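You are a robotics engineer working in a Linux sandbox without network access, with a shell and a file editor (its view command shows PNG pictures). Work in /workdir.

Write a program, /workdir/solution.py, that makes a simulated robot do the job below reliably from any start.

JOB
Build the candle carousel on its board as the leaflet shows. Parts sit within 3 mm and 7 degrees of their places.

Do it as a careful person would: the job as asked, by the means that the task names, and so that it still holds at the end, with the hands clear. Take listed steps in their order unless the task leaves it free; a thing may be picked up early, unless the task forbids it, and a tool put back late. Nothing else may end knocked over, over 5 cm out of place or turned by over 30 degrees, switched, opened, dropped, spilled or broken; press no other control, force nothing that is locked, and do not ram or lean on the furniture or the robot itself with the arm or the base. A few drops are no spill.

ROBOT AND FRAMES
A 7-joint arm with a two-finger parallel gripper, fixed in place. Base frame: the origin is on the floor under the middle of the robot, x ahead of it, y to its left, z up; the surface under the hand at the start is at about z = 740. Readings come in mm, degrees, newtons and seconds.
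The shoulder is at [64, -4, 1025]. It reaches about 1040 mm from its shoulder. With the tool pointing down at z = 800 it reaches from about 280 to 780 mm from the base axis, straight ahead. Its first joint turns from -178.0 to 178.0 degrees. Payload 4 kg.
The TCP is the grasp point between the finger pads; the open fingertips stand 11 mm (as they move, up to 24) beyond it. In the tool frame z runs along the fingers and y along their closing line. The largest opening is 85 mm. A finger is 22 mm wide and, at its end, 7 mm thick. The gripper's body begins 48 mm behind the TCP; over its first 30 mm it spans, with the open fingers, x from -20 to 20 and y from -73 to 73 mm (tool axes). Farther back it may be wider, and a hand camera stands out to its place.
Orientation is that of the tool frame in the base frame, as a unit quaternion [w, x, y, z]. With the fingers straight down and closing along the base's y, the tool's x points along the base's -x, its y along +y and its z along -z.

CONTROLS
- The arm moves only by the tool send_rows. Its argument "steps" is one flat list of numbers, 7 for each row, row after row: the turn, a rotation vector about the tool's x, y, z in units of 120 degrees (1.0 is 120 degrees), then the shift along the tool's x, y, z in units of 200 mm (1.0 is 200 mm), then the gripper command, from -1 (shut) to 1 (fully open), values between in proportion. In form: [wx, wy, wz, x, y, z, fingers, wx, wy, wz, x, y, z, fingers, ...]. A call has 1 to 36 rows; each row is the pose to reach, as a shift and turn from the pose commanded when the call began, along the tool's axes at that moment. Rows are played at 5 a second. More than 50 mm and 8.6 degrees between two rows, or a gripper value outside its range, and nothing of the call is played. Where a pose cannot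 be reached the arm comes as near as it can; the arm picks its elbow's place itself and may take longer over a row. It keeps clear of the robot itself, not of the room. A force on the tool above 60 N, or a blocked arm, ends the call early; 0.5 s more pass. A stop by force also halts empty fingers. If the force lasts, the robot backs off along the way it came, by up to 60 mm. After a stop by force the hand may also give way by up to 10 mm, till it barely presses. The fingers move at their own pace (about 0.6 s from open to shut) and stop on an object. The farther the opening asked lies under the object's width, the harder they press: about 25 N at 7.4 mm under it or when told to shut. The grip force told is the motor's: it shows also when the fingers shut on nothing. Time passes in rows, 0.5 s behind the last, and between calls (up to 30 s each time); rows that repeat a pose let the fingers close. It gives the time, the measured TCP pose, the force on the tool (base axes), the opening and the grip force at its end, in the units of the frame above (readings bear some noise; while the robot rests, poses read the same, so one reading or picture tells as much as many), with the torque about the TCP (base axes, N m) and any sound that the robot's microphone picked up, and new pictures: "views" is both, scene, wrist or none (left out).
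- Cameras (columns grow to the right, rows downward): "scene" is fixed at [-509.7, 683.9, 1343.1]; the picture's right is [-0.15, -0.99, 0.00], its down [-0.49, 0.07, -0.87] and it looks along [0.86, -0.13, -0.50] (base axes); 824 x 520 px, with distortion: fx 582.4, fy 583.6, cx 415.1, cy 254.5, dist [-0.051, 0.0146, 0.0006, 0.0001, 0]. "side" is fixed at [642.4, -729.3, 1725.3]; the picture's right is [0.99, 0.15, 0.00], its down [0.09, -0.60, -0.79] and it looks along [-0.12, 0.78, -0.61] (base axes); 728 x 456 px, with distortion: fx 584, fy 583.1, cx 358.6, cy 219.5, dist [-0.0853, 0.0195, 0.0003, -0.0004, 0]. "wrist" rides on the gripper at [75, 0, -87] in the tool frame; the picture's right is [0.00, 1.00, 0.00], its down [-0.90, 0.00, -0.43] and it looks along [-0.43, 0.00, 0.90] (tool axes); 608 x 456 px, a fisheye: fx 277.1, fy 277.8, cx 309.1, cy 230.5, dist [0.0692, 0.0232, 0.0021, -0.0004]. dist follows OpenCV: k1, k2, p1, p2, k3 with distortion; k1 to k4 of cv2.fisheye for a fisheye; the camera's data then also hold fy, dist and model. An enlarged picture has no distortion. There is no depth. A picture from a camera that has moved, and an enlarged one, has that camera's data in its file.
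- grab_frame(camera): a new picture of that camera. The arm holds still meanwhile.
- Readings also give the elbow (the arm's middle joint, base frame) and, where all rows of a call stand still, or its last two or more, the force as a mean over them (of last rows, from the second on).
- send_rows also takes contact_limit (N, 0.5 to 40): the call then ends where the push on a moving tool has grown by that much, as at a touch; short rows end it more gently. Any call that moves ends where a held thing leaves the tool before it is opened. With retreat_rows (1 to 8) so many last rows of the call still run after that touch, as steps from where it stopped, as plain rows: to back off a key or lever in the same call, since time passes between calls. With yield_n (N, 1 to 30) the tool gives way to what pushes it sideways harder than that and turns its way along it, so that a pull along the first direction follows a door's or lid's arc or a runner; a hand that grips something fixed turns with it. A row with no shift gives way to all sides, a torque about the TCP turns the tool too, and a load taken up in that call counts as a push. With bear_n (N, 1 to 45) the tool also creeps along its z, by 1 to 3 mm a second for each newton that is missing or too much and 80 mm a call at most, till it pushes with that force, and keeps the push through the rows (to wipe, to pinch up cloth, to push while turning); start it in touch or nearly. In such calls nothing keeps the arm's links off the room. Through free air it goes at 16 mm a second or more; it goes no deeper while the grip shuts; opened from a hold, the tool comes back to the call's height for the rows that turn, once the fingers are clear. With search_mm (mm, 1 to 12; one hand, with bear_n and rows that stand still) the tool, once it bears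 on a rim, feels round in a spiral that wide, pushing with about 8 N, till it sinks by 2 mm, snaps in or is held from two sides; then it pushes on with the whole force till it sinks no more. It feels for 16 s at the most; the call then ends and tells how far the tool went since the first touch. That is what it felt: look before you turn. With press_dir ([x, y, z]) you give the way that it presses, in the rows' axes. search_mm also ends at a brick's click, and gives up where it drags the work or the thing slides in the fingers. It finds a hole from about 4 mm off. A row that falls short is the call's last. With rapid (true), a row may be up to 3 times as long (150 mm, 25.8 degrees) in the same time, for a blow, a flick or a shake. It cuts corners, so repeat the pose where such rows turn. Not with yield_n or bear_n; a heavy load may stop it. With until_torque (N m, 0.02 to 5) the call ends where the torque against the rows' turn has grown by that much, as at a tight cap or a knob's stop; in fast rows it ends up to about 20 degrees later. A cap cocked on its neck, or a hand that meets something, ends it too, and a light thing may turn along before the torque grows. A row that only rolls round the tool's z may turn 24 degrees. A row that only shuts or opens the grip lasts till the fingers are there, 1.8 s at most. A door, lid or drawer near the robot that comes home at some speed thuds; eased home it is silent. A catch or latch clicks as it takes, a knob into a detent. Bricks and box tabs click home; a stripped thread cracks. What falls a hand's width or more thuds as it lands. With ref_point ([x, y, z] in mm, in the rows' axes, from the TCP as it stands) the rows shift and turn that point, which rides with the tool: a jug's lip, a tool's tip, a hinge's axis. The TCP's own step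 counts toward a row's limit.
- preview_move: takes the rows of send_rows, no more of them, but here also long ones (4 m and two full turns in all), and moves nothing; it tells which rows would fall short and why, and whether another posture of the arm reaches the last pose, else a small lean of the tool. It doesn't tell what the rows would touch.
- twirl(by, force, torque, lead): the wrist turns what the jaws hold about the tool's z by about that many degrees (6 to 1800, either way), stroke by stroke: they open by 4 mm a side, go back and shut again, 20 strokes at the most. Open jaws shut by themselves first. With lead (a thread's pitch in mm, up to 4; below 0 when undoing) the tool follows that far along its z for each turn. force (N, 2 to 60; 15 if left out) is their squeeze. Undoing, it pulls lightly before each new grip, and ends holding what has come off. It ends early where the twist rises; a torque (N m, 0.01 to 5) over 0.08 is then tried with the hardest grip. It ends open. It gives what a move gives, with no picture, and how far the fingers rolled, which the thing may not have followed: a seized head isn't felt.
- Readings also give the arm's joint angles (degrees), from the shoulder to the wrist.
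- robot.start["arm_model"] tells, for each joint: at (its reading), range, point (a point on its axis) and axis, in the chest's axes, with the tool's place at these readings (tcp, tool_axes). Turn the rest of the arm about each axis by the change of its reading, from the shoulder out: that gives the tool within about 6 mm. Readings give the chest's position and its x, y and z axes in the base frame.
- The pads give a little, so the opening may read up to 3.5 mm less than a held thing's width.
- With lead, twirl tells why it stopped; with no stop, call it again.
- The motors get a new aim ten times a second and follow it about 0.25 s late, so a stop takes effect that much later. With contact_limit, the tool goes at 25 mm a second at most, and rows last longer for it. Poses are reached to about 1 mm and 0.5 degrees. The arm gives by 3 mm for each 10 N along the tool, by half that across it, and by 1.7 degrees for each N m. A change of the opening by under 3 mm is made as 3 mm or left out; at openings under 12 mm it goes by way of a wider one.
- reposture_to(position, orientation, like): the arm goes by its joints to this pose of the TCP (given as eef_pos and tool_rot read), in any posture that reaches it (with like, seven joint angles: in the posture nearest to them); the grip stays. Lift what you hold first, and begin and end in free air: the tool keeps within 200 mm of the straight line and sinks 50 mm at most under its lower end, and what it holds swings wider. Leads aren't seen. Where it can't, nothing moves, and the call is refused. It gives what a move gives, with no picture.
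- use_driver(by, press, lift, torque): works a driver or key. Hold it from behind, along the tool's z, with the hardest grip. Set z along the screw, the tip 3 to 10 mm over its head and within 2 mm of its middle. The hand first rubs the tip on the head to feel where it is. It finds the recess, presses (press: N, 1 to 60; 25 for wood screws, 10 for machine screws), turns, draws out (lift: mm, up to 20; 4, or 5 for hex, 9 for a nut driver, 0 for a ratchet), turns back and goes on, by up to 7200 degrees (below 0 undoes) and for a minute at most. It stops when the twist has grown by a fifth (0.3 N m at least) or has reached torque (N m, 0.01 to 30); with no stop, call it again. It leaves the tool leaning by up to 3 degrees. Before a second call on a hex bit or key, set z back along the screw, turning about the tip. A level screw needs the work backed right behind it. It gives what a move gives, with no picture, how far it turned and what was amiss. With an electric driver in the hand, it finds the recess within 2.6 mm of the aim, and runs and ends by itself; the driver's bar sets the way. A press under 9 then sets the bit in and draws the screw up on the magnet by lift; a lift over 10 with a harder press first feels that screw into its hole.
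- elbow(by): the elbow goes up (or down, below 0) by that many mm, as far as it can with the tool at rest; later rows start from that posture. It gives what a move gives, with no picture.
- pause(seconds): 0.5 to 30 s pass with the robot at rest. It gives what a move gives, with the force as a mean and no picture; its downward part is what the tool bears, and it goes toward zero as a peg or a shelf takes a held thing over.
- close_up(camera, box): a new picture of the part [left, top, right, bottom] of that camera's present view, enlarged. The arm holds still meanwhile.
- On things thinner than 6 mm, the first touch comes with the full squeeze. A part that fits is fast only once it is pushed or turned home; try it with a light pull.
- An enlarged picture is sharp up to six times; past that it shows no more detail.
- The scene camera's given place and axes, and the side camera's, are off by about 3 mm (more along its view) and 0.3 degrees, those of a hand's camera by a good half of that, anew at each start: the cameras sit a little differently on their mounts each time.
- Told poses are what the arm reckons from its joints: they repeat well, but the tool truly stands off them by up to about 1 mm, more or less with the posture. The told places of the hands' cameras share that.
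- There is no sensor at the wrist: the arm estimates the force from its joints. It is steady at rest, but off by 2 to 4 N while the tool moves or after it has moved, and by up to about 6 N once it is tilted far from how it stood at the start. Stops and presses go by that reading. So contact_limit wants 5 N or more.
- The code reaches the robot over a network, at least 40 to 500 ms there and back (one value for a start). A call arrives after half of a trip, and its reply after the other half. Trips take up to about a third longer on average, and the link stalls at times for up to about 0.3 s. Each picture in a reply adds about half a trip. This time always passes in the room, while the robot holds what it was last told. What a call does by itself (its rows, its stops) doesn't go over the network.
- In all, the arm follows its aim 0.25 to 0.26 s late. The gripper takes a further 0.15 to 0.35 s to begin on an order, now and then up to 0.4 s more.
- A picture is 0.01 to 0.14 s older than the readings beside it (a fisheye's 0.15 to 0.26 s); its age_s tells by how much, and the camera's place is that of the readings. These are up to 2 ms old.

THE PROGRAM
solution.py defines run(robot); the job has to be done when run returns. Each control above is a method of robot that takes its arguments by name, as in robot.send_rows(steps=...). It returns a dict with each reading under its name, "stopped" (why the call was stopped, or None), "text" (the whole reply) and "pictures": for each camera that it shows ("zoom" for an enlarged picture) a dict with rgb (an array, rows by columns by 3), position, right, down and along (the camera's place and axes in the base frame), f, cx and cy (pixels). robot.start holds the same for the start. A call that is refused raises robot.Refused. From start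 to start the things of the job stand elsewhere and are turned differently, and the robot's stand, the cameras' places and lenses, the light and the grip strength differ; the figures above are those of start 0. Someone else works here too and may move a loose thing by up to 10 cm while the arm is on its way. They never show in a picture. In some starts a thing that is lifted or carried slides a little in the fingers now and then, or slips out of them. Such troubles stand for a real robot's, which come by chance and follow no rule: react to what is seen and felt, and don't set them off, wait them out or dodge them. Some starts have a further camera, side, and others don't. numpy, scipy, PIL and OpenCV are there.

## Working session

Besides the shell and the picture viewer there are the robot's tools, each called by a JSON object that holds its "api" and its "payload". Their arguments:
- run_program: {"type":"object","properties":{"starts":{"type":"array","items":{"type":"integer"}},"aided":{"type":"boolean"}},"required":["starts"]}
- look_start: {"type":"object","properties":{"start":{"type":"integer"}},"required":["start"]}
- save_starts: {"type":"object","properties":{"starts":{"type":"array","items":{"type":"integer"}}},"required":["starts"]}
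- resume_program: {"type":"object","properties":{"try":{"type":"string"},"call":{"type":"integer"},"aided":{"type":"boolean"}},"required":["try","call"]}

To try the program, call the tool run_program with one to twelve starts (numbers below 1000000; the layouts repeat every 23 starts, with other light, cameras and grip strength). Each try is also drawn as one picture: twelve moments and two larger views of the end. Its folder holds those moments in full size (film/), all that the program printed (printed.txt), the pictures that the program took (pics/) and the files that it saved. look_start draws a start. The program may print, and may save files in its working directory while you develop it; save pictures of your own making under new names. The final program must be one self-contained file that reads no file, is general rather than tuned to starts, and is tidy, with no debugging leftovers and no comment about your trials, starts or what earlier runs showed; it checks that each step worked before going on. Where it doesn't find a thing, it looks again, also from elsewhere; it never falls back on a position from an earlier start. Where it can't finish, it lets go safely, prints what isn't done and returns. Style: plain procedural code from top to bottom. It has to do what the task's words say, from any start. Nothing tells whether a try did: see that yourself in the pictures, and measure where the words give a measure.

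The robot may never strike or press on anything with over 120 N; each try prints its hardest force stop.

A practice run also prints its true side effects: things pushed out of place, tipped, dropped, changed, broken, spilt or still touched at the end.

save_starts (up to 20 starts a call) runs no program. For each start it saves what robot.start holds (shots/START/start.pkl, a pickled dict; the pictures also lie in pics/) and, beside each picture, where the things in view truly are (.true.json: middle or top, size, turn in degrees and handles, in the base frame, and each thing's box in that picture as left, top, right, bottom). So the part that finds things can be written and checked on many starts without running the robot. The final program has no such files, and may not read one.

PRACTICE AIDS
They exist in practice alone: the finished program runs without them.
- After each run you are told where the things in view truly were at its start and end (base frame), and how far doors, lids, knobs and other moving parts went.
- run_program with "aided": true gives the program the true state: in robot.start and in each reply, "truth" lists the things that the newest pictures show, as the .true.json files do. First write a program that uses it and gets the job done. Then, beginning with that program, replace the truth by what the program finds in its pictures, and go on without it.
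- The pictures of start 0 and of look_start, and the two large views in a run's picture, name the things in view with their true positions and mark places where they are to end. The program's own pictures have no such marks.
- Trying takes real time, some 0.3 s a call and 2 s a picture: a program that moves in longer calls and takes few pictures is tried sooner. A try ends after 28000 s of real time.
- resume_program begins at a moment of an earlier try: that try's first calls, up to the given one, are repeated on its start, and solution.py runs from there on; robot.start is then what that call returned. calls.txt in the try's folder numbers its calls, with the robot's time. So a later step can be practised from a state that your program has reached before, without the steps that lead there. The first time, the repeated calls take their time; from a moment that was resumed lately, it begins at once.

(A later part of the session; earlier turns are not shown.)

```bash
cd /workdir && cat src/d_vision.py
```

```text
# ---------------------------------------------------------------- pictures

def make_view(picture, tool, opening):
    R = Rotation.from_matrix(np.array([picture["right"], picture["down"], picture["along"]]).T).as_matrix()
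    rgb = np.ascontiguousarray(picture["rgb"])
    view = dict(told=pose(R, picture["position"]), tool=tool, opening=opening, levels=[rgb], maps={},
                f=np.array([picture["f"], picture.get("fy") or picture["f"]], float),
                centre=np.array([picture["cx"], picture["cy"]], float), size=np.array(rgb.shape[1::-1]),
                bend=picture["dist"] if picture.get("model") == "fisheye" else None)
    for _ in range(3):
        view["levels"].append(cv2.pyrDown(view["levels"][-1]))
    return view


def camera(view):
    return view["told"] @ S["mount"]


def project(view, points):
    Y = apply(inverse(camera(view)), points)
    if view["bend"] is None:
        return Y[..., :2] / np.maximum(Y[..., 2:], 1.0) * view["f"] + view["centre"]
    r = np.hypot(Y[..., 0], Y[..., 1]) + 1e-9
    a = np.minimum(np.arctan2(r, Y[..., 2]), 1.5)
    k1, k2, k3, k4 = view["bend"]
    b = a * a
    return Y[..., :2] * (a * (1 + b * (k1 + b * (k2 + b * (k3 + b * k4)))) / r)[..., None] * view["f"] + view["centre"]


def sight_lines(view, pixels):
    p = (np.asarray(pixels, float) - view["centre"]) / view["f"]
    if view["bend"] is None:
        return unit(np.c_[p, np.ones(len(p))]) @ camera(view)[:3, :3].T
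    grid = np.linspace(0, 1.5, 300)
    r = np.linalg.norm(p, axis=1)
    a = np.interp(r, grid * np.polyval([*view["bend"][::-1], 1], grid * grid), grid)
    return np.c_[unit(p) * np.sin(a)[:, None], np.cos(a)] @ camera(view)[:3, :3].T


def on_level(view, pixels, z):
    eye, rays = camera(view)[:3, 3], sight_lines(view, pixels)
    return eye + rays * ((z - eye[2]) / np.minimum(rays[:, 2], -0.05))[:, None]


def in_frame(view, pixels, margin=4):
    inside = ((pixels > margin) & (pixels < view["size"] - 1 - margin)).all(-1)
    if view["bend"] is not None:
        inside &= np.linalg.norm(pixels - view["centre"], axis=-1) < 315
    return inside


def behind_hand(view, points):
    if view["tool"] is None:
        return np.zeros(len(points), bool)
    boxes = hand_boxes(view["opening"])[:6] + [-1, 1, -1, 1, -1, 1]
    boxes = np.vstack([boxes, boxes * [1, 1, -1, -1, 1, 1]])
    back = inverse(view["tool"])
    eye = apply(back, camera(view)[:3, 3])
    rays = (apply(back, points) - eye)[:, None] + 1e-9
    a, b = (boxes[:, ::2] - eye) / rays, (boxes[:, 1::2] - eye) / rays
    enter, leave = np.minimum(a, b).max(2), np.maximum(a, b).min(2)
    return ((enter < leave) & (enter > 0) & (enter < 1)).any(1)


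def behind_things(view, points, things):
    hidden = np.zeros(len(points), bool)
    for thing in things:
        shape, back = thing["kind"]["shape"], inverse(thing["T"])
        eye = apply(back, camera(view)[:3, 3])
        rays = apply(back, points) - eye
        near = np.linalg.norm(np.cross(unit(rays), shape["middle"] - eye), axis=1) < shape["radius"]
        for solid in shape["solids"] if near.any() else []:
            hidden[near] |= ray_entry(solid, eye, rays[near]) < 1 - 2.0 / np.linalg.norm(rays[near], axis=1)
    return hidden


def in_sight(view, points, things=()):
    return in_frame(view, project(view, points)) & ~behind_hand(view, points) & ~behind_things(view, points, things)


def likeness(rgb, paint):
    """From 0 to 1, how well colours (rows x columns x 3) pass for a paint, or for one paint a row."""
    hsv = cv2.cvtColor(rgb.astype(np.float32) / S["grey"], cv2.COLOR_RGB2HSV)
    hue, saturation, value = wrap(hsv[..., 0] - 120) + 120, hsv[..., 1], hsv[..., 2]
    paint = np.reshape(paint, (-1, 1))
    low, high, fade, drift, least, chroma = np.moveaxis(PAINTS[paint], -1, 0)
    hue = hue - drift * (saturation - 0.6)
    like = (np.clip(np.minimum(hue - low, high - hue) / fade + 1, 0, 1)
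            * np.clip((saturation / least - 0.6) / 0.4, 0, 1) * np.clip((saturation * value / chroma - 0.6) / 0.4, 0, 1))
    like = np.where(paint == METAL, np.clip((0.35 - saturation) / 0.15, 0, 1), like)
    return np.where(paint == WHITE, np.clip((value * (1 - 1.5 * saturation) - 0.75) / 0.65, 0, 1), like)


def darkness(rgb):
    """1 where colours are too dark to tell their paint, 0 where they are not."""
    return np.clip((34 - rgb.max(-1)) / 14, 0, 1)


def paint_map(view, paint):
    if paint not in view["maps"]:
        like = likeness(cv2.GaussianBlur(view["levels"][0], (0, 0), 0.7), paint)
        view["maps"][paint] = cv2.GaussianBlur((255 * like).astype(np.uint8), (0, 0), 1.0)
    return view["maps"][paint]


def read_map(view, paint, pixels):
    p = np.clip(np.rint(pixels).astype(int), 0, view["size"] - 1)
    return paint_map(view, paint)[p[..., 1], p[..., 0]] / np.float32(255)


# ---------------------------------------------------------------- fitting a shape to pictures

def seen_outline(kind, T, view, things, most):
    rows = outline_points(kind["shape"], apply(inverse(T), camera(view)[:3, 3]), most)
    return rows[in_sight(view, apply(T, rows[:, :3]), things)] if len(rows) else rows


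def find_edges(view, T, rows, reach):
    """Looks for the edge that belongs to each outline point, up to reach (mm) either side of it.
    Gives the points, their outward directions, the edges' offsets in mm, a trust and mm per pixel."""
    X, N = apply(T, rows[:, :3]), rows[:, 3:6] @ T[:3, :3].T
    u = project(view, X)
    n = project(view, X + 0.02 * N) - u
    size = 0.02 / np.linalg.norm(n, axis=1)
    n = unit(n)
    span = max(reach / np.median(size), 2.5)
    level = int(np.clip(np.log2(span / 5), 0, 3))
    count = int(min(np.ceil(2 * span / 2 ** level), 40))
    t = 0.5 * np.arange(-count - 6, count + 7)
    rgb = np.zeros((len(u), len(t), 3), np.float32)
    for aside in (-1.2, 0, 1.2):
        P = ((u / 2 ** level + aside * n[:, ::-1] * [1, -1])[:, None] + n[:, None] * t[:, None]).astype(np.float32)
        rgb += cv2.remap(view["levels"][level], P[..., 0], P[..., 1], cv2.INTER_LINEAR, borderMode=cv2.BORDER_REPLICATE)
    rgb /= 3
    paint, inner = rows[:, 6].astype(int)[:, None], rows[:, 7:8]
    step = (rgb[:, 8:-4] - rgb[:, 4:-8]) / np.sqrt(rgb[:, 6:-6].mean(2, keepdims=True) + 40)
    rise = step.mean(2)
    strength = np.sqrt(rise ** 2 + 3 * step.var(2))
    like = ndimage.uniform_filter1d(likeness(rgb, paint), 3, axis=1)
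    inside, outside = np.maximum(like, 0.7 * darkness(rgb))[:, 1:-11], like[:, 11:-1]
    fitting = np.maximum(0.1 + 0.9 * inside, 0.25 * (paint == BROWN)) * (1 - 0.75 * outside * (1 - inner))
    fitting = np.where(paint == WHITE, np.where(inside > outside + 0.03, 1.0, 0.35), fitting)
    fitting = np.where(paint == METAL, 0.15, fitting)
    fitting = np.where(paint == HOLE, np.where(rise > 0, 0.8, 0.1), fitting)
    peak = (strength >= np.roll(strength, 1, 1)) & (strength >= np.roll(strength, -1, 1))
    peak[:, [0, -1]] = False
    t = t[6:-6]
    worth = peak * fitting * strength / (strength + 1.0)
    k = (worth * np.exp(-0.7 * (t / t[-1]) ** 2)).argmax(1).clip(1, len(t) - 2)
    i = np.arange(len(u))
    a, b, c = strength[i, k - 1], strength[i, k], strength[i, k + 1]
    offset = (t[k] + 0.5 * np.clip(0.5 * (a - c) / (a - 2 * b + c - 1e-9), -1, 1)) * 2 ** level * size
    return X, N, offset, worth[i, k] * in_frame(view, u), size


def solve_step(J, offsets, trust, scale, stiffness, pull):
    """Robust least squares: J x = offsets, with x drawn toward pull."""
    x = np.zeros(J.shape[1])
    for soft in (2.0, 1.4, 1.0, 1.0, 1.0):
        weight = trust / (1 + ((offsets - J @ x) / (soft * scale)) ** 2) ** 2
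        x = np.linalg.solve(J.T @ (J * weight[:, None]) + np.diag(stiffness), J.T @ (weight * offsets) + stiffness * pull)
    return x


def nudged(T, pivot, x):
    return shift(*(pivot + x[:3])) @ pose(spin(np.radians(x[3:6]))) @ shift(*-pivot) @ T


def fit(kind, T, views, things=(), reach=5.0, give=(6, 6, 6, 10, 10, 10), play=0.4, most=160, about=None):
    """Moves a pose until the part's outline lies on the edges in the views. give: how far the
    pose is free to move (mm, and degrees about the part's middle or the given point); play: how far
    each view's own place may be off. Gives the pose and the share of the outline that was found."""
    first, middle = T, kind["shape"]["middle"] if about is None else apply(inverse(T), about)
    stiffness = 1 / np.r_[give, np.full(3 * len(views), play), 0.1] ** 2
    drift, share = np.zeros((len(views), 3)), 0.0
    finest = min(np.linalg.norm(camera(v)[:3, 3] - apply(T, middle)) / v["f"][0] for v in views)
    last = min(reach, max(3 * finest, 0.6))
    for turn_number, r in enumerate(np.geomspace(reach, last, 6).tolist() + [last]):
        if turn_number % 2 == 0:
            outlines = [seen_outline(kind, T, v, things, most) for v in views]
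        if sum(map(len, outlines)) < 12:
            return T, 0.0
        pivot, terms = apply(T, middle), []
        for k, (view, rows) in enumerate(zip(views, outlines)):
            if len(rows):
                X, N, offset, trust, size = find_edges(view, moved(T, drift[k]), rows, r)
                J = np.zeros((len(X), len(stiffness)))
                J[:, :3], J[:, 3:6], J[:, 6 + 3 * k:9 + 3 * k] = N, np.radians(np.cross(X - pivot, N)), N
                J[:, -1] = rows[:, 6] != HOLE
                terms.append((J, offset, trust, size, rows[:, 6], rows[:, 7], np.full(len(X), 400 / len(X))))
        J, offset, trust, size, paint, inner, cap = map(np.concatenate, zip(*terms))
        scale = np.maximum(0.35 * r, np.hypot(size, 0.15))
        pull = np.r_[apply(first, middle) - pivot, np.degrees(rotvec(first[:3, :3] @ T[:3, :3].T)), -drift.ravel(), 0]
        x = solve_step(J, offset, trust * (1 - 0.5 * inner) * np.minimum(scale ** -2, cap), scale, stiffness, pull)
        T, drift = nudged(T, pivot, x), drift + x[6:-1].reshape(-1, 3)
        found = (np.abs(offset - J @ x) < np.hypot(1.2 * size, 0.25)) * np.clip(trust / 0.3, 0, 1)
        counts = np.where(paint == METAL, 0.1, 1 - inner)
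        share = found @ counts / (counts.sum() + 4)
    return T, share


def filled(kind, T, views, things=(), unseen=1.0):
    """The share of the part's own paint that shows where it should; unseen where the views don't tell."""
    skin = kind["shape"]["skin"]
    skin = skin[skin[:, 6] == kind["paint"]]
    skin = skin[::len(skin) // 150 + 1]
    X, total, area = apply(T, skin[:, :3]), 3.0 * unseen, 3.0
    for view in views:
        facing = np.einsum("ij,ij->i", skin[:, 3:6] @ T[:3, :3].T, unit(camera(view)[:3, 3] - X))
        facing = facing * (facing > 0.3) * in_sight(view, X, things)
        pixels = np.clip(project(view, X).round().astype(int), 0, view["size"] - 1)
        rgb = view["levels"][0][pixels[None, :, 1], pixels[None, :, 0]].astype(np.float32)
        facing = facing * (1 - 0.85 * darkness(rgb)[0])
        if kind["paint"] == WHITE and view["bend"] is None:
            rgb = rgb * np.clip(255 / np.percentile(view["levels"][3].min(2) + 1.0, 97), 1, 1.6)
        total += facing @ np.minimum(1.4 * likeness(rgb, kind["paint"])[0], 1)
        area += facing.sum()
    return total / area


def turned_to_marks(kind, T, views, things=()):
    """The turn about its own axis at which a part's holes lie on the darkest spots."""
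    edges = kind["shape"]["edges"]
    rims = edges[(edges[:, 12] == HOLE) & (edges[:, 6:9] @ T[2, :3] > 0.5)]
    if not len(rims):
        return T
    inside, outside = rims[:, :3] - 1.5 * rims[:, 9:12], rims[:, :3] + 2.5 * rims[:, 9:12]
    angles = np.arange(-180 / kind["count"], 180 / kind["count"], 3 if kind["round"] else 45)
    turns, scores = [T @ turn("z", a) for a in angles], -np.abs(angles) / 100
    for view in views:
        light = np.log(view["levels"][0].max(2) + 20.0)
        points = np.array([[apply(A, ring) for ring in (inside, outside)] for A in turns])
        seen = in_sight(view, points.reshape(-1, 3), things).reshape(len(turns), 2, -1).all(1)
        p = np.clip(project(view, points).round().astype(int), 0, view["size"] - 1)
        values = light[p[..., 1], p[..., 0]]
        scores += (np.clip(values[:, 1] - values[:, 0], -0.6, 0.6) * seen).sum(1)
    return turns[scores.argmax()]


# ---------------------------------------------------------------- searching pictures for parts

def template(kind, eye):
    """Outline points in the part's own paint and their outward directions, roughly as seen from eye."""
    key = tuple(np.rint(unit(eye - kind["shape"]["middle"]) * 4).astype(int))
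    if key not in kind["outlines"]:
        rows = outline_points(kind["shape"], kind["shape"]["middle"] + 280 * unit(np.add(key, 0.01)), 120)
        rows = rows[(rows[:, 6] == kind["paint"]) & (rows[:, 7] == 0)]
        if len(rows) < 12:
            rows = np.c_[np.tile(kind["shape"]["middle"], (12, 1)), np.zeros((12, 5))]
        kind["outlines"][key] = rows[np.linspace(0, len(rows), 48, endpoint=False).astype(int), :6]
    return kind["outlines"][key]


def either_side(view, kind, poses, rows):
    """Pixels just inside and just outside the outline, for many poses at once."""
    X = rows[..., :3] @ poses[:, :3, :3].transpose(0, 2, 1) + poses[:, None, :3, 3]
    u = project(view, X)
    n = unit(project(view, X + rows[..., 3:6] @ poses[:, :3, :3].transpose(0, 2, 1)) - u)
    return u - 2.2 * n, u + 3.0 * n


def contrast(kind, inside, outside):
    gain = 5 if kind["paint"] == WHITE else 1.5
    return np.clip(gain * (inside - outside), -0.3, 1) * np.minimum(2 * inside, 1) * 0.75 + 0.25 * inside


def search_turns(kind, any_way):
    """Ways in which a loose part commonly lies, or may lie at all, about a point in its paint,
    with that point's height over the support."""
    shape = kind["shape"]
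    skin = shape["skin"][shape["skin"][:, 6] == kind["paint"], :3]
    anchor = np.array([60, 0, 6]) if kind["name"] == "vane" else skin.mean(0)
    turns, heights = [], []
    for rest in kind["rests"]:
        if not any_way and min(angle(rest[2, :3], up) for up in kind["ups"]) > 15:
            continue
        span = np.linalg.norm(apply(rest, shape["corners"] - anchor)[:, :2], axis=1).max()
        if kind["round"] and abs(rest[2, 2]) > 0.99:
            leans = [(0, 0)] + [(a, yaw) for a in (18, 36) for yaw in range(0, 360, 40) if shape["radius"] < 55]
            ways = [turn("z", yaw) @ turn("y", a) @ rest for a, yaw in leans]
        else:
            whole = {"base": 45, "beam": 180}.get(kind["name"], 360)
            ways = [turn("z", yaw) @ rest for yaw in np.arange(0, whole, min(230 / span, 20))]
        turns += [T @ shift(*-anchor) for T in ways]
        heights += [-apply(rest, shape["corners"] - anchor)[:, 2].min()] * len(ways)
    return np.array(turns), np.array(heights)


def sightings(kind, view, allowed, level, any_way):
    """Rough poses, each with a score, of what looks like the part in one view.
    allowed tells which points of the plane z = level are to be searched."""
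    if any_way not in kind["turns"]:
        kind["turns"][any_way] = search_turns(kind, any_way)
    turns, heights = kind["turns"][any_way]
    like, eye = paint_map(view, kind["paint"]), camera(view)[:3, 3]
    flat = np.pad(like, 400).ravel()
    spacing = 4 if kind["paint"] == WHITE else 3
    pixels = np.argwhere(like[::spacing, ::spacing] > 130)[:, ::-1] * spacing
    points = on_level(view, pixels, level + 10)
    pixels = pixels[allowed(points) & in_sight(view, points)] if len(pixels) else pixels
    tiles = pixels // 36 @ [1, 100]
    found = []
    for tile in np.unique(tiles):
        seeds = pixels[tiles == tile]
        if len(seeds) < 3:
            continue
        middle = seeds.mean(0, keepdims=True)
        poses = turns.copy()
        poses[:, :3, 3] += on_level(view, middle, level + heights)
        eyes = np.einsum("kji,kj->ki", poses[:, :3, :3], eye - poses[:, :3, 3])
        rows = np.array([template(kind, e) for e in eyes])
        inside, outside = (np.rint(np.clip(p - middle, -399, 399)).astype(np.int32) @ np.int32([1, like.shape[1] + 800])
                           for p in either_side(view, kind, poses, rows))
        at = ((seeds + 400) @ [1, like.shape[1] + 800]).astype(np.int32)
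        rough = flat[at[:, None, None] + inside[:, ::4]].sum(2, np.int16)
        rough -= flat[at[:, None, None] + outside[:, ::4]].sum(2, np.int16) // 2
        i, k = np.unravel_index(np.argsort(-rough, axis=None)[:500], rough.shape)
        scores = contrast(kind, flat[at[i, None] + inside[k]] / 255, flat[at[i, None] + outside[k]] / 255).mean(1)
        for best in np.argsort(-scores)[:40:4]:
            if scores[best] > 0.4:
                place = on_level(view, seeds[i[best], None], level + heights[k[best]])[0]
                found.append((scores[best], moved(turns[k[best]], place), view))
    return found


def settle(kind, T, views, things, along):
    """Random search near a rough pose for the best contrast in all views; along is the line of
    sight on which it was found."""
    chance = np.random.default_rng(1)
    middle, best = kind["shape"]["middle"], 0.0
    for spread in (1.0, 0.6, 0.35):
        poses = np.repeat(T[None], 200, 0)
        pivot = apply(T, middle)
        R = Rotation.from_rotvec(chance.normal(size=(200, 3)) * spread * [0.16, 0.16, 0.05]).as_matrix()
        by = (chance.normal(size=(200, 3)) * 1.5 + chance.normal(size=(200, 1)) * 10 * along) * spread
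        R[:20] = np.eye(3)
        by[:20] = np.linspace(-27, 30, 20)[:, None] * along * spread
        poses[:, :3, :3] = R @ T[:3, :3]
        poses[:, :3, 3] = pivot + by - poses[:, :3, :3] @ middle
        total, count = np.zeros(200), 8
        for view in views:
            rows = template(kind, apply(inverse(T), camera(view)[:3, 3]))
            rows = rows[in_sight(view, apply(T, rows[:, :3]), things)]
            inside, outside = (read_map(view, kind["paint"], p) for p in either_side(view, kind, poses, rows))
            total, count = total + contrast(kind, inside, outside).sum(1), count + len(rows)
        T, best = poses[total.argmax()], total.max() / count
    return T, best


def middle_of(thing):
    return apply(thing["T"], thing["kind"]["shape"]["middle"])


def gap(kind, A, B):
    """How far the part's body lies apart in two poses, whichever way round a round part is."""
    shape = kind["shape"]
    if kind["round"]:
        ends = shape["middle"] + np.outer([-1, 1], UP) * shape["radius"] * 0.8
        return np.linalg.norm(apply(A, ends) - apply(B, ends), axis=1).max()
    corners = shape["corners"][::4]
    return min(np.linalg.norm(apply(A, corners) - apply(B @ twin, corners), axis=1).max() for twin in kind["twins"])


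def doubles(thing, other, views):
    """Whether a part lies in another one, or shows in the very same place in all the views."""
    skin, shape = thing["kind"]["shape"]["skin"], other["kind"]["shape"]
    X = apply(thing["T"], skin[::len(skin) // 100 + 1, :3])
    points = apply(inverse(other["T"]), X)
    if np.linalg.norm(points - shape["middle"], axis=1).min() > shape["radius"] + 30:
        return False
    if np.mean(np.min([depth_outside(s, points) for s in shape["solids"]], axis=0) < 2.0) > 0.35:
        return True
    return thing["kind"]["paint"] == other["kind"]["paint"] and all(
        behind_things(v, X + 60 * unit(X - camera(v)[:3, 3]), [other]).mean() > 0.7 for v in views)


def best_views(views, point, count=3):
    near = [v for v in views if in_sight(v, point[None])[0] and unit(camera(v)[:3, 3] - point)[2] > 0.55]
    return sorted(near, key=lambda v: np.linalg.norm(camera(v)[:3, 3] - point))[:count]


def judged(kind, T, views, things, reach=5.0):
    """A part fitted from a rough pose, with its score."""
    T, share = fit(kind, T, views, things, reach, most=90)
    if kind["count"] > 2 and share > 0.3:
        T, share = fit(kind, turned_to_marks(kind, T, views, things), views, things, 3.0, most=90)
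    return dict(kind=kind, T=T, score=share * min(filled(kind, T, views, things) / 0.8, 1), seat=None, tries=0)


def detect(kind, views, things, allowed, level, floor, guesses=(), any_way=False):
    """All that passes for the part in the views and is none of the known things, best first.
    level: about how high its support lies. floor: gives the height of the ground under points."""
    rough = []
    for view in views:
        def its_own(points, view=view):
            distances = [np.linalg.norm(points - camera(v)[:3, 3], axis=1) + 999 * ~in_sight(v, points) for v in views]
            mine = np.linalg.norm(points - camera(view)[:3, 3], axis=1)
            unknown = ~behind_things(view, points - 30 * unit(camera(view)[:3, 3] - points),
                                     [t for t in things if t["kind"]["paint"] == kind["paint"]])
            return allowed(points) & unknown & (mine < 1.08 * np.min(distances, axis=0))
        rough += sightings(kind, view, its_own, level, any_way)
    rough = [(2.0, T, None) for T in guesses] + sorted(rough, key=lambda r: -r[0])
    tried, found = [], []
    for score, T, view in rough:
        middle = apply(T, kind["shape"]["middle"])
        near = best_views(views, middle)
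        crowd = [t for t in found if np.linalg.norm(middle_of(t) - middle) < 25]
        if (not near or len(tried) > 70 + len(guesses) or len(crowd) > 3 or any(t["score"] > 0.9 for t in crowd)
                or any(gap(kind, T, other) < 9 for other in tried)):
            continue
        tried.append(T)
        if view is not None:
            T, score = settle(kind, T, near, things, unit(camera(view)[:3, 3] - middle))
        if score > 0.42:
            found.append(judged(kind, T, near, things))
        log("   try", kind["name"], middle.round(), round(score, 2), round(found[-1]["score"], 2) if score > 0.42 else "")  # DBG
    kept = []
    for thing in sorted(found, key=lambda t: -t["score"]):
        near, points = best_views(views, middle_of(thing)), apply(thing["T"], kind["cloud"])
        if (thing["score"] > 0.4 and (points[:, 2] - floor(points)).min() > -14
                and not any(doubles(thing, other, near) for other in kept + list(things))):
            kept.append(thing)
    return kept


def calibrate(base, views):
    """Fits the base's pose and the hand camera's true place on its mount together, from views of
    the base with the hand turned in different ways. Gives the share of the outline that fits."""
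    stiffness = 1 / np.r_[9, 9, 9, 0.05, 0.05, 3, 1.5, 1.5, 1.5, 0.2, 0.2, 0.2, np.full(3 * len(views), 0.35)] ** 2
    drift = np.zeros((len(views), 3))
    for reach in (7, 5, 4, 3, 2, 1.4, 1, 0.8, 0.8):
        T, terms = base["T"], []
        for k, view in enumerate(views):
            X, N, offset, trust, size = find_edges(view, moved(T, drift[k]), seen_outline(base["kind"], T, view, (), 400), reach)
            sideways = N @ camera(view)[:3, :3]
            J = np.zeros((len(X), len(stiffness)))
            J[:, :3], J[:, 3:6], J[:, 12 + 3 * k:15 + 3 * k] = N, np.radians(np.cross(X - T[:3, 3], N)), N
            J[:, 6:9], J[:, 9:12] = -sideways, -np.radians(np.cross(apply(inverse(camera(view)), X), sideways))
            terms.append((J, offset, trust, size))
        J, offset, trust, size = map(np.concatenate, zip(*terms))
        scale = np.maximum(0.35 * reach, np.hypot(size, 0.15))
        pull = -np.r_[0, 0, 0, np.degrees(rotvec(swing(UP, T[:3, 2])))[:2], 0, S["mount"][:3, 3],
                      np.degrees(rotvec(S["mount"][:3, :3])), drift.ravel()]
        x = solve_step(J, offset, 0.3 * trust / scale ** 2, scale, stiffness, pull)
        base["T"], drift = nudged(T, T[:3, 3], x), drift + x[12:].reshape(-1, 3)
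        S["mount"] = S["mount"] @ pose(spin(np.radians(x[9:12])), x[6:9])
    return np.mean(np.abs(offset - J @ x) < 0.5)
```

```bash
cd /workdir && cat src/e_arm.py src/f_plan.py
```

```text
# ---------------------------------------------------------------- the arm

def learn_arm():
    """Link lengths, from the arm's model with all joints turned back to zero."""
    start = S["robot"].start
    model = start["arm_model"]
    points = np.array(model["point"] + [model["tcp"]], float) + start["chest position"]
    for k in range(6, -1, -1):
        R = spin(unit(model["axis"][k]) * -np.radians(model["at"][k]))
        points[k + 1:] = (points[k + 1:] - points[k]) @ R.T + points[k]
    heights = points[:, 2]
    S["arm"] = dict(shoulder=np.array([*points[0, :2], heights[1]]), side=points[5, 1] - points[0, 1],
                    upper=heights[3] - heights[1], fore=heights[5] - heights[3], hand=heights[7] - heights[5])


def joints_for(T):
    """Joint angles of the elbow-up posture for one tool pose or many; stretched out where the arm is too short."""
    arm = S["arm"]
    upper, fore = arm["upper"], arm["fore"]
    x, y, z = (T[..., :3, 3] - arm["hand"] * T[..., :3, 2] - arm["shoulder"]).T
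    out = np.sqrt(np.maximum(x * x + y * y - arm["side"] ** 2, 1.0))
    q4 = np.arccos(np.clip((out * out + z * z - upper ** 2 - fore ** 2) / (2 * upper * fore), -1, 1))
    q1 = np.arctan2(y, x) - np.arctan2(arm["side"], out)
    q2 = np.arctan2(out, z) - np.arctan2(fore * np.sin(q4), upper + fore * np.cos(q4))
    c1, s1, c2, s2 = np.cos(q1), np.sin(q1), np.cos(q2 + q4), np.sin(q2 + q4)
    forearm = np.array([[c1 * c2, s1 * c2, -s2], [-s1, c1, 0 * c1], [c1 * s2, s1 * s2, c2]])
    M = np.einsum("ij...,...jk->ik...", forearm, T[..., :3, :3])
    q5, q6 = -np.arctan2(M[1, 2], M[0, 2]), np.arccos(np.clip(M[2, 2], -1, 1))
    return np.degrees([q1, q2, 0 * q1, q4, q5, q6, -np.arctan2(-M[2, 1], M[2, 0])])


def tool_for(q):
    arm = S["arm"]
    return (shift(*arm["shoulder"]) @ turn("z", q[0]) @ shift(0, arm["side"], 0) @ turn("y", q[1])
            @ shift(0, 0, arm["upper"]) @ turn("y", q[3]) @ shift(0, 0, arm["fore"]) @ turn("z", -q[4])
            @ turn("y", q[5]) @ turn("z", 180 - q[6]) @ shift(0, 0, arm["hand"]))


def ease(T):
    """How many degrees the nearest joint has left to its working limit at a tool pose."""
    q = joints_for(T)
    return np.min([q[3] - 14, 141 - q[3], 105 - abs(q[4]), q[5] - 14, 113 - q[5], 166 - abs(q[6])], axis=0)


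def take_reading(reply):
    w, x, y, z = reply["tool_rot"]
    S["reading"] = reply
    S["tool"] = pose(Rotation.from_quat([x, y, z, w]).as_matrix(), S["offset"] + reply["eef_pos"])
    log("reading", reply["time"], S["tool"][:3, 3], reply["wrist_force"], reply["opening"], reply["grasp_force"], reply["joint angles"], reply["stopped"], [l for l in reply["text"].split("\n") if l.split(":")[0] not in QUIET])  # DBG
    return reply


def rows_for(start, poses):
    rows = []
    for T in poses:
        step = inverse(start) @ T
        rows += [*np.degrees(rotvec(step[:3, :3])) / 120, *step[:3, 3] / 200, S["width"] / 42.5 - 1]
    return [float(v) for v in rows]


def play(poses, **options):
    """Sends tool poses as rows, in as many calls as needed. False when a call was cut short."""
    while poses:
        count = 1
        while count < min(36, len(poses)) and apart(S["aim"], poses[count])[1] < 160:
            count += 1
        now, poses = poses[:count], poses[count:]
        extra = {k: v for k, v in options.items() if k != "views" or not poses}
        reply = take_reading(S["robot"].send_rows(steps=rows_for(S["aim"], now), **extra))
        distance, degrees = apart(S["tool"], now[-1])
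        log("   aim error", (S["tool"][:3, 3] - now[-1][:3, 3]).round(1), round(degrees, 2), len(now), extra)  # DBG
        if reply["stopped"] or distance > 12 or degrees > 4:
            line = [between(a, b, s) for a, b in zip([S["aim"]] + now, now) for s in np.linspace(0, 1, 11)]
            S["aim"] = min(line, key=lambda T: np.dot(apart(T, S["tool"]), (1, 2)))
            if np.dot(apart(S["aim"], S["tool"]), (1, 2)) > 9:
                S["aim"] = S["tool"]
            return False
        S["aim"] = now[-1]
    return True


def paced(poses, speed, rate=8.0):
    """Rows along a path of poses, at most speed (mm) and rate (degrees) apart, eased at both ends."""
    gaps = [apart(a, b) for a, b in zip(poses, poses[1:])]
    clock = np.r_[0, np.cumsum([max(d / speed, a / rate) + 1e-9 for d, a in gaps])]
    count = int(np.ceil(clock[-1]))
    steps = np.ones(count) if count < 3 else np.r_[0.5, np.ones(count - 1), 0.5]
    rows = []
    for t in np.cumsum(steps) / steps.sum() * clock[-1]:
        k = min(np.searchsorted(clock, t), len(gaps))
        rows.append(between(poses[k - 1], poses[k], (t - clock[k - 1]) / (clock[k] - clock[k - 1])))
    return rows


def move(T, speed=40.0, rest=0, **options):
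    """A straight move, then so many rows at rest."""
    return play(paced([S["aim"], T], speed) + [T] * rest, **options)


def set_fingers(width, rest=2):
    S["width"] = float(np.clip(width, 0, 85))
    play([S["aim"]] * rest)


def aim_for(T):
    """The aim that brings the tool to a near pose, allowing for how it stands off its aim now."""
    return T @ inverse(S["tool"]) @ S["aim"]


def sweep(A, B):
    """Tool poses from A to B with all joints turning evenly."""
    a, b = joints_for(A), joints_for(B)
    if apart(A, S["aim"])[1] < 20:
        a[6] = S["reading"]["joint angles"][6] + wrap(a[6] - S["reading"]["joint angles"][6])
    count = int(max(np.abs(b - a).max() / 10, apart(A, B)[0] / 30)) + 2
    return [A] + [tool_for(a + (b - a) * k / count) for k in range(1, count)] + [B]


# ---------------------------------------------------------------- room for the hand

BACK = 45.0  # how far behind a grip the hand stands before and after it
PICK_TILT, PLACE_TILT = 62.0, 70.0


class Trouble(Exception):
    """A step did not work."""


def others(*these):
    return [t for t in S["things"] if all(t is not this for this in these)]


def loose(kind=None):
    return [t for t in others(S["held"]) if "holds" in t["kind"] and t["seat"] is None
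            and (kind is None or t["kind"] is kind)]


def cloud_of(thing):
    return apply(thing["T"], thing["kind"]["cloud"])


def on_board(points):
    return apply(inverse(S["board"]), points)


def ground(points):
    """Height of the base, the board or the table under points."""
    x, y, _ = np.abs(np.moveaxis(on_board(points), -1, 0))
    level = np.where((x < BOARD[0] + 1) & (y < BOARD[1] + 1), BOARD_TOP, TABLE_TOP)
    return S["board"][2, 3] + np.where(np.hypot(x, y) < 96, 0.0, level)


def obstacles(things, *places):
    """A tree of points on the things and the fixed surroundings, closely spaced near the given places."""
    cloud = np.vstack([S["room"]] + [cloud_of(t) for t in things])
    cloud = cloud[cloud[:, 2] > ground(cloud) + 0.5]
    near = np.zeros(len(cloud), bool)
    for place in places:
        near |= np.linalg.norm(cloud - place, axis=1) < 90
    rim = apply(S["board"], S["rim"])
    return cKDTree(np.vstack([cloud[near], cloud[~near][thinned(cloud[~near], 7.0)], rim]))


def swept_boxes(width, spare=0.0, back=0.0):
    """The hand's boxes as it comes in from so far back and shuts by spare, with a margin round its body."""
    boxes, shut = hand_boxes(width + spare), hand_boxes(width)
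    boxes[:, [2, 5]] = shut[:, [2, 5]]
    boxes[:, 4] -= back
    boxes[2:5] += [-1, 1, 0, 1, 0, 1]
    boxes[5:] += [-3, 3, 0, 3, -3, 3]
    boxes[5:, 2] = -50
    return boxes


def hand_gap(T, boxes, cloud):
    """How far the points lie from the hand at T, up to 25 mm."""
    P = (cloud - T[:3, 3]) @ T[:3, :3]
    P[:, 1] = np.abs(P[:, 1])
    x, y, z = P[(P[:, 2] < 50) & (P[:, 1] < 105) & (np.abs(P[:, 0] - 22) < 105)].T
    middle, half = (boxes[:, ::2] + boxes[:, 1::2]).T[..., None] / 2, (boxes[:, 1::2] - boxes[:, ::2]).T[..., None] / 2
    gaps = [np.abs(v - middle[k]) - half[k] for k, v in enumerate((x, y, z))]
    return np.maximum(np.maximum(gaps[0], gaps[1]), gaps[2]).min(initial=25.0)


def ground_gap(tools, boxes):
    """How far the hand stands over the ground, for one tool pose or many."""
    corners = np.vstack([boxes[:, [i, 3, 5]] * [1, side, 1] for i in (0, 1) for side in (1, -1)])
    points = corners @ np.swapaxes(tools[..., :3, :3], -1, -2) + tools[..., None, :3, 3]
    return (points[..., 2] - ground(points)).min(-1)


def forearm_gap(T, cloud):
    """How far the points lie from the forearm at a tool pose, up to 25 mm."""
    arm, (q1, q2) = S["arm"], joints_for(T)[:2]
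    wrist = T[:3, 3] - arm["hand"] * T[:3, 2]
    way = arm["shoulder"] + arm["upper"] * (turn("z", q1) @ turn("y", q2))[:3, 2] - wrist
    P = cloud[cloud[:, 2] > wrist[2] - 80] - wrist
    return np.linalg.norm(P - np.outer(np.clip(P @ way / (way @ way), 0, 1), way), axis=1).min(initial=80.0) - 55


def load_of(width, kind=None, grip=None, spare=0.0):
    """The hand's boxes at an opening, and points on the part that it holds (tool frame)."""
    points = apply(grip, kind["cloud"][::len(kind["cloud"]) // 150 + 1]) if kind else np.zeros((0, 3))
    return swept_boxes(width, spare), points


def room_at(T, load, near):
    """How much room the hand, its load and the forearm have at a tool pose; near is a tree of obstacles."""
    boxes, points = load[0], apply(T, load[1])
    return min(hand_gap(T, boxes, near.data), ground_gap(T, boxes), forearm_gap(T, near.data),
               near.query(points, distance_upper_bound=27)[0].min(initial=27) - 2,
               (points[:, 2] - ground(points)).min(initial=25))


def way_up(T, level, load, near):
    """A pose at about that height which a straight move from T reaches with room to spare."""
    least = min(room_at(T, load, near) - 1.5, 5.0)
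    outward = unit((T[:3, 3] - S["arm"]["shoulder"]) * [1, 1, 0])
    away = unit((T[:3, 3] - S["board"][:3, 3]) * [1, 1, 0])
    asides = [out * outward for out in (0, -25, 25, -60, 60, -110)] + [60 * away, 130 * away]
    for way, aside in itertools.product((UP, UP - T[:3, 2], -T[:3, 2]), asides):
        top = moved(T, way * max(level - T[2, 3], 0) / max(way[2], 0.3) + aside)
        shares = np.linspace(1, 0, int(apart(T, top)[0] / 12) + 1, endpoint=False)[::-1]
        if ease(top) > -3 and all(room_at(between(T, top, s), load, near) > least for s in shares):
            return top
    return None


def has_way_out(T, load, near):
    """Whether the hand gets from T to above all that stands about it."""
    about = near.data[np.linalg.norm(near.data[:, :2] - T[:2, 3], axis=1) < 130]
    return way_up(T, about[:, 2].max(initial=0) + 25, load, near) is not None


def crowding(gap, wanted):
    return np.where(gap < 0.8, np.inf, 2.0 * np.clip(1 - gap / wanted, 0, 1) ** 2)


# ---------------------------------------------------------------- choosing grips

def likenesses(kind):
    """The turns that bring a part onto itself."""
    return np.array(kind["twins"] if kind["count"] else [turn("z", a) for a in range(0, 360, 15)])


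def grips_of(kind):
    """The ways to hold a part: the tool's pose in the part's frame, the width held and a cost."""
    if "grips" in kind:
        return kind["grips"]
    grips, sparse = [], kind["cloud"][::len(kind["cloud"]) // 60 + 1]
    for hold, a, side in itertools.product(kind["holds"], range(0, 360, 15), (1, -1)):
        width, y, z = hold["width"], side * hold["axis"], spin(hold["axis"] * np.radians(a)) @ X_AXIS
        R = np.c_[np.cross(y, z), y, z]
        if kind["round"] and side < 0 and hold["axis"] is Y_AXIS:
            continue
        flat = hold["points"] @ R
        pads = swept_boxes(width)[:2] + [-1, 1, 0.7, 0, 0, 1]
        rest = np.vstack([swept_boxes(width)[2:], swept_boxes(width + 5, 5, BACK)])
        for depth, aside in itertools.product((5, 6.5, 8, 9.5, 12, 15, 20), (0, -5, 5)):
            tip, x = flat[:, 2].min() + depth, flat[:, 0].mean() + aside
            under = flat[(np.abs(flat[:, 0] - x) < 9.5) & (flat[:, 2] < tip - 1.4)]
            spread = np.linalg.norm(np.ptp(under, axis=0)) if len(under) else 0
            G = pose(R, R @ [x, flat[:, 1].mean(), tip - tip_reach(width)])
            if spread < 3.5 or hand_gap(G, pads, kind["cloud"]) < 0 or hand_gap(G, rest, kind["cloud"]) < 0.3:
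                continue
            end_on = kind["count"] == 0 and angle(apply(G, S["eye"][:3, 3]), UP) < 14
            hidden = behind_hand(dict(told=G @ S["eye"], tool=G, opening=width), sparse).mean()
            cost = (hold["cost"] + 5 / (1 + spread) + 0.05 * abs(under[:, 0].mean() - x) + 1.5 * end_on + 5 * max(0, hidden - 0.5)
                    + 0.15 * max(0, 5 - (tip - under[:, 2].mean())))
            turns = range(0, 360 // kind["count"], 15) if kind["count"] > 2 else [0]
            grips += [dict(G=turn("z", t) @ G, width=width, cost=cost) for t in turns]
    kind["grips"] = grips
    return grips


def tilt_cost(down, most):
    """down: the downward part of the tool's z."""
    tilt = np.degrees(np.arccos(np.clip(down, -1, 1)))
    return np.where(tilt > most, np.inf, (tilt / 45) ** 2)


def best_stand(kind, grip, poses, extra, near, rise, most, bound=30.0, rough=False):
    """Of the poses of a part, the one at which the hand can best take it or leave it with this grip.
    Gives the cost, the pose's index and the spare opening; None where none is under the bound."""
    tools, width = poses @ grip["G"], grip["width"]
    costs = extra + tilt_cost(-tools[:, 2, 2], most)
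    for T in S["shunned"]:
        costs = costs + 2.0 * (np.abs(tools - T).reshape(-1, 16) @ np.tile([1, 1, 1, 0.04], 4) < 1.5)
    open_ones = np.flatnonzero(costs < bound)
    open_ones = open_ones[ground_gap(tools[open_ones], swept_boxes(width, 5.0)) > 0.8]
    if not len(open_ones):
        return None
    tools, costs = tools[open_ones], costs[open_ones]
    slack = np.min([ease(T) for T in (tools, tools @ shift(0, 0, -BACK), moved(tools, rise * UP))], axis=0)
    costs += np.where(slack < 0, np.inf, 1.5 * np.clip(1 - slack / 20, 0, 1) ** 2) + np.abs(joints_for(tools)[6]) / 500
    best, load = None, load_of(width, kind, inverse(grip["G"]))
    for spare, surcharge in ((10.0, 0.0), (5.0, 0.6)):
        boxes = swept_boxes(width, spare, BACK)
        least = costs + surcharge + crowding(ground_gap(tools, boxes), 4.0)
        for k in np.argsort(least):
            if least[k] > bound - 0.05:
                break
            T = tools[k]
            gap = hand_gap(T, boxes, near.data)
            for dz in (10, 22, 35):
                if least[k] + crowding(gap, 7.0) < bound:
                    gap = min(gap, hand_gap(moved(T, dz * UP), load[0], near.data))
            cost = least[k] + crowding(gap, 7.0)
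            if cost < bound and (rough or forearm_gap(T, near.data) > 0 and has_way_out(moved(T, rise * UP), load, near)
                                 and has_way_out(T @ shift(0, 0, -BACK), load_of(width + spare), near)):
                bound, best = cost, (cost, open_ones[k], spare)
    return best


def taken_as(thing):
    """Poses (pose, cost) as which a part can be taken: a round one with its y level, and a vane
    also a little rolled, since the fingers roll its block square as they shut."""
    T = thing["T"]
    if thing["kind"]["name"] == "vane":
        return [(T @ shift(0, 0, 6) @ turn("x", a) @ shift(0, 0, -6), abs(a) / 8) for a in (0, -12, 12, -24, 24)]
    return [(T if thing["kind"]["count"] else T @ turn("z", heading(T[2])), 0.0)]


def spread_out(kind, targets):
    """Poses and costs of the targets (pose, cost) in all turns that look alike."""
    twins = likenesses(kind)
    return np.concatenate([T @ twins for T, _ in targets]), np.repeat([cost for _, cost in targets], len(twins))


def plan_move(thing, targets, things, rise=30.0, rough=False):
    """The best way to take a part and leave it at one of the targets (pose, cost); None where there is none.
    A rough plan is only nearly the best, and the ways to and fro aren't checked."""
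    if not targets:
        return None
    kind, grips = thing["kind"], grips_of(thing["kind"])
    (starts, surcharge), (ends, extra) = spread_out(kind, taken_as(thing)), spread_out(kind, targets)
    pointing, own = np.array([g["G"][:3, 2] for g in grips]), np.array([g["cost"] for g in grips])
    taking = (tilt_cost(-pointing @ starts[:, 2, :3].T, PICK_TILT) + surcharge).min(1)
    leaving = (tilt_cost(-pointing @ ends[:, 2, :3].T, PLACE_TILT) + extra).min(1)
    plan, bound, near = None, 30.0, None
    for i in np.argsort(own + taking + leaving):
        if own[i] + taking[i] + leaving[i] > (0.7 * bound if rough else bound - 0.2):
            break
        if near is None:
            near = obstacles(things, middle_of(thing), thing["T"][:3, 3], *[T[:3, 3] for T, _ in targets])
        take = best_stand(kind, grips[i], starts, surcharge, near, 30.0, PICK_TILT, bound - own[i] - leaving[i], rough)
        leave = take and best_stand(kind, grips[i], ends, extra, near, rise, PLACE_TILT, bound - own[i] - take[0], rough)
        if leave:
            bound = own[i] + take[0] + leave[0]
            plan = dict(grips[i], cost=bound, tool=starts[take[1]] @ grips[i]["G"], spare=take[2],
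                        target=leave[1] * len(targets) // len(ends))
            plan.update(place=ends[leave[1]] @ grips[i]["G"], parts=(own[i], take[0], leave[0]))  # DBG
    return plan


def can_take(thing, things):
    return plan_move(thing, taken_as(thing), things) is not None


def free_places(thing, rests=None):
    """Steady poses (pose, cost) for a part on clear stretches of the board, in easy reach."""
    kind, B = thing["kind"], S["board"]
    taken = cKDTree(on_board(np.vstack([cloud_of(t)[::3] for t in others(thing)] + S["blocked"][-2:]))[:, :2])
    spots = np.stack(np.meshgrid(np.arange(-350, 351, 14.0), np.arange(-140, 141, 14.0), [BOARD_TOP]), -1).reshape(-1, 3)
    bother = (np.abs(np.linalg.norm((apply(B, spots) - S["arm"]["shoulder"])[:, :2], axis=1) - 500) / 8
              + np.linalg.norm(spots - on_board(middle_of(thing)), axis=1) / 40
              + np.clip(210 - np.linalg.norm(spots, axis=1), 0, None) / 3)
    places = []
    for rest in rests or kind["rests"][kind["name"] == "tree":]:
        usual = min(angle(rest[2, :3], up) for up in kind["ups"]) < 20
        on_end = abs(rest[2, 2 * kind["round"]]) > 0.99 and kind["name"] in ("post", "beam")
        for yaw in [0] if kind["round"] and abs(rest[2, 2]) > 0.99 else range(0, 360, 45):
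            T = turn("z", yaw) @ rest @ shift(*-kind["shape"]["middle"])
            T = moved(T, -apply(T, kind["shape"]["corners"])[:, 2].min() * UP)
            points = apply(T, kind["cloud"])
            points = spots[:, None, :2] + points[thinned(points[:, :2], 12.0), :2]
            room = taken.query(points)[0].min(1) * (np.abs(points) < np.subtract(BOARD, 8)).all((1, 2))
            k = np.argmax(np.where(room > 10, np.minimum(room, 50) - bother, -np.inf))
            if room[k] > 10 and (rests or not on_end):
                places.append((B @ moved(T, spots[k]), 2.0 * (not usual) + max(0, 40 - room[k]) / 30))
    return places


def ways_on(thing):
    """Places to lay a part down: first those from which one move takes it to its seat, then two, then three."""
    places, targets, rise = free_places(thing), goals_for(thing["kind"]), thing["kind"]["sink"] + 15.0
    for _ in range(3):
        plans = [plan_move(dict(thing, T=T), targets, others(thing), rise, True) for T, _ in places]
        targets, rise = [(T, cost + plan["cost"]) for (T, cost), plan in zip(places, plans) if plan], 30.0
        places = [place for place, plan in zip(places, plans) if not plan]
        yield targets


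def in_the_way(kind, T, but):
    """Loose parts that lie on top of a part at this pose, or in it."""
    points = apply(T, kind["cloud"])
    column = cKDTree(points[:, :2])
    found = []
    for other in loose():
        cloud = cloud_of(other)
        distance, k = column.query(cloud[:, :2], distance_upper_bound=2.0)
        over = cloud[np.isfinite(distance), 2] - points[k[np.isfinite(distance)], 2]
        if other is not but and len(over) > 8 and np.median(over) > 0:
            found.append(other)
    return found


def plan_drag(thing):
    """How to draw a part toward open ground with the shut fingertips on its top: the tool's pose and the shift."""
    points, weight = cloud_of(thing), apply(thing["T"], thing["kind"]["weight"])
    top = max(points[np.linalg.norm((points - weight)[:, :2], axis=1) < 10], key=lambda p: p[2])
    near, load = obstacles(others(thing), top), load_of(0.0)
    beside, least = cKDTree(near.data[:, :2]), min(near.query(points)[0].min(), 2.5) - 1

    def promise(way):
        clear = all(near.query(points + share * way)[0].min() > least for share in (0.3, 0.6, 1))
        return (on_board(points + way)[:, 1].min() > -195, clear,
                np.minimum(beside.query((points + way)[:, :2])[0], 40).mean())
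    ways = sorted((28 * turn("z", a)[:3, 0] for a in range(0, 360, 15)), key=promise, reverse=True)
    for way, tilt, bearing, roll in itertools.product(ways[:6], (0, 20, 35, 50), range(0, 360, 30), (0, 90, 180, 270)):
        edge = (7 if roll % 180 else 11) * (tilt > 0)
        T = shift(*top) @ turn("z", bearing) @ turn("y", 180 - tilt) @ shift(-edge, 0, -tip_reach(0)) @ turn("z", roll)
        path = [moved(T, share * way + dz * UP) for share in (0, 0.5, 1) for dz in (0, 20)]
        if (ease(np.array(path)).min() > 3 and all(room_at(A, load, near) > 2.5 for A in path)
                and has_way_out(path[1], load, near)):
            return T, way
    return None


# ---------------------------------------------------------------- going from place to place

def present_load():
    if S["held"]:
        return load_of(S["hold"], S["held"]["kind"], S["grip"])
    return load_of(min(S["width"], S["reading"]["opening"]), spare=abs(S["width"] - S["reading"]["opening"]))


def travel(B, **options):
    """Goes up, across and down to a tool pose, no higher than is needed to pass everything."""
    A = S["aim"]
    near, load = obstacles(others(S["held"]), A[:3, 3], B[:3, 3]), present_load()
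    for level in np.arange(min(A[2, 3], B[2, 3]), S["board"][2, 3] + 480, 25):
        a, b = way_up(A, level, load, near), way_up(B, level, load, near)
        if a is not None and b is not None and all(room_at(T, load, near) > 16 for T in sweep(a, b)):
            break
    else:
        raise Trouble("no clear way for the hand")
    speed = 32.0 if S["held"] else 45.0
    log("travel", A[:3, 3], B[:3, 3], level, joints_for(B))  # DBG
    rows = paced([A, a], 25.0) + paced(sweep(a, b), speed) + [b] + paced([b, B], 25.0) + [B] * 2
    if not play(rows, **options):
        if S["held"]:
            check_hold()
        raise Trouble("the hand was stopped on its way")
    if np.dot(apart(S["aim"], S["tool"]), (1, 2)) > 3.0:
        S["aim"] = between(S["aim"], S["tool"], 0.7)
    if abs(S["reading"]["joint angles"][2]) > 20:
        take_reading(S["robot"].elbow(by=200))
        play([S["aim"]] * 2, **options)


def viewpoint(points, distance, unlike=(), skip=None, lean=0.0, least=0.0):
    """A tool pose from which the hand camera sees the points well, and from another side than from
    the places in unlike. lean: the wanted angle between the line of sight and the vertical.
    least: the lowest height for the TCP."""
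    middle = (points.min(0) + points.max(0)) / 2
    points = points[::len(points) // 40 + 1]
    cover = [t for t in others(skip) if "holds" in t["kind"] and np.linalg.norm(middle_of(t) - middle) < 260]
    ahead = turn("x", 180) @ turn("y", 8) @ shift(*-S["eye"][:3, 3])
    rolls = np.array([turn("z", a) @ ahead for a in range(0, 360, 20)])
    now = joints_for(S["aim"])[:, None]
    tools, costs = [], []
    for tilt, bearing in [(0, 0)] + list(itertools.product((17, 34, 48), range(0, 360, 40))):
        out = turn("z", bearing)[:3, :3] @ turn("y", tilt)[:3, 2]
        eye = pose(swing(UP, out), middle + distance * out)
        hidden = behind_things(dict(told=eye), points, cover).mean()
        alike = sum(max(0, 33 - angle(out, other - middle)) for other in unlike)
        T = eye @ rolls
        slack = ease(T)
        tools.append(T)
        costs.append(4 * hidden + alike / 8 + (abs(tilt - lean) / 35) ** 2 + np.abs(joints_for(T) - now).max(0) / 120
                     + np.where((slack < 2) | (T[:, 2, 3] < least), np.inf, np.clip(1 - slack / 20, 0, 1)))
    tools, costs = np.concatenate(tools), np.concatenate(costs)
    near, load = obstacles(others(S["held"])), present_load()
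    for k in np.argsort(costs)[:np.isfinite(costs).sum()]:
        if room_at(tools[k], load, near) > 20 and has_way_out(tools[k], load, near):
            return tools[k]
    if distance > 450:
        raise Trouble("no place to look from")
    return viewpoint(points, distance + 60, unlike, skip, lean, least)
```

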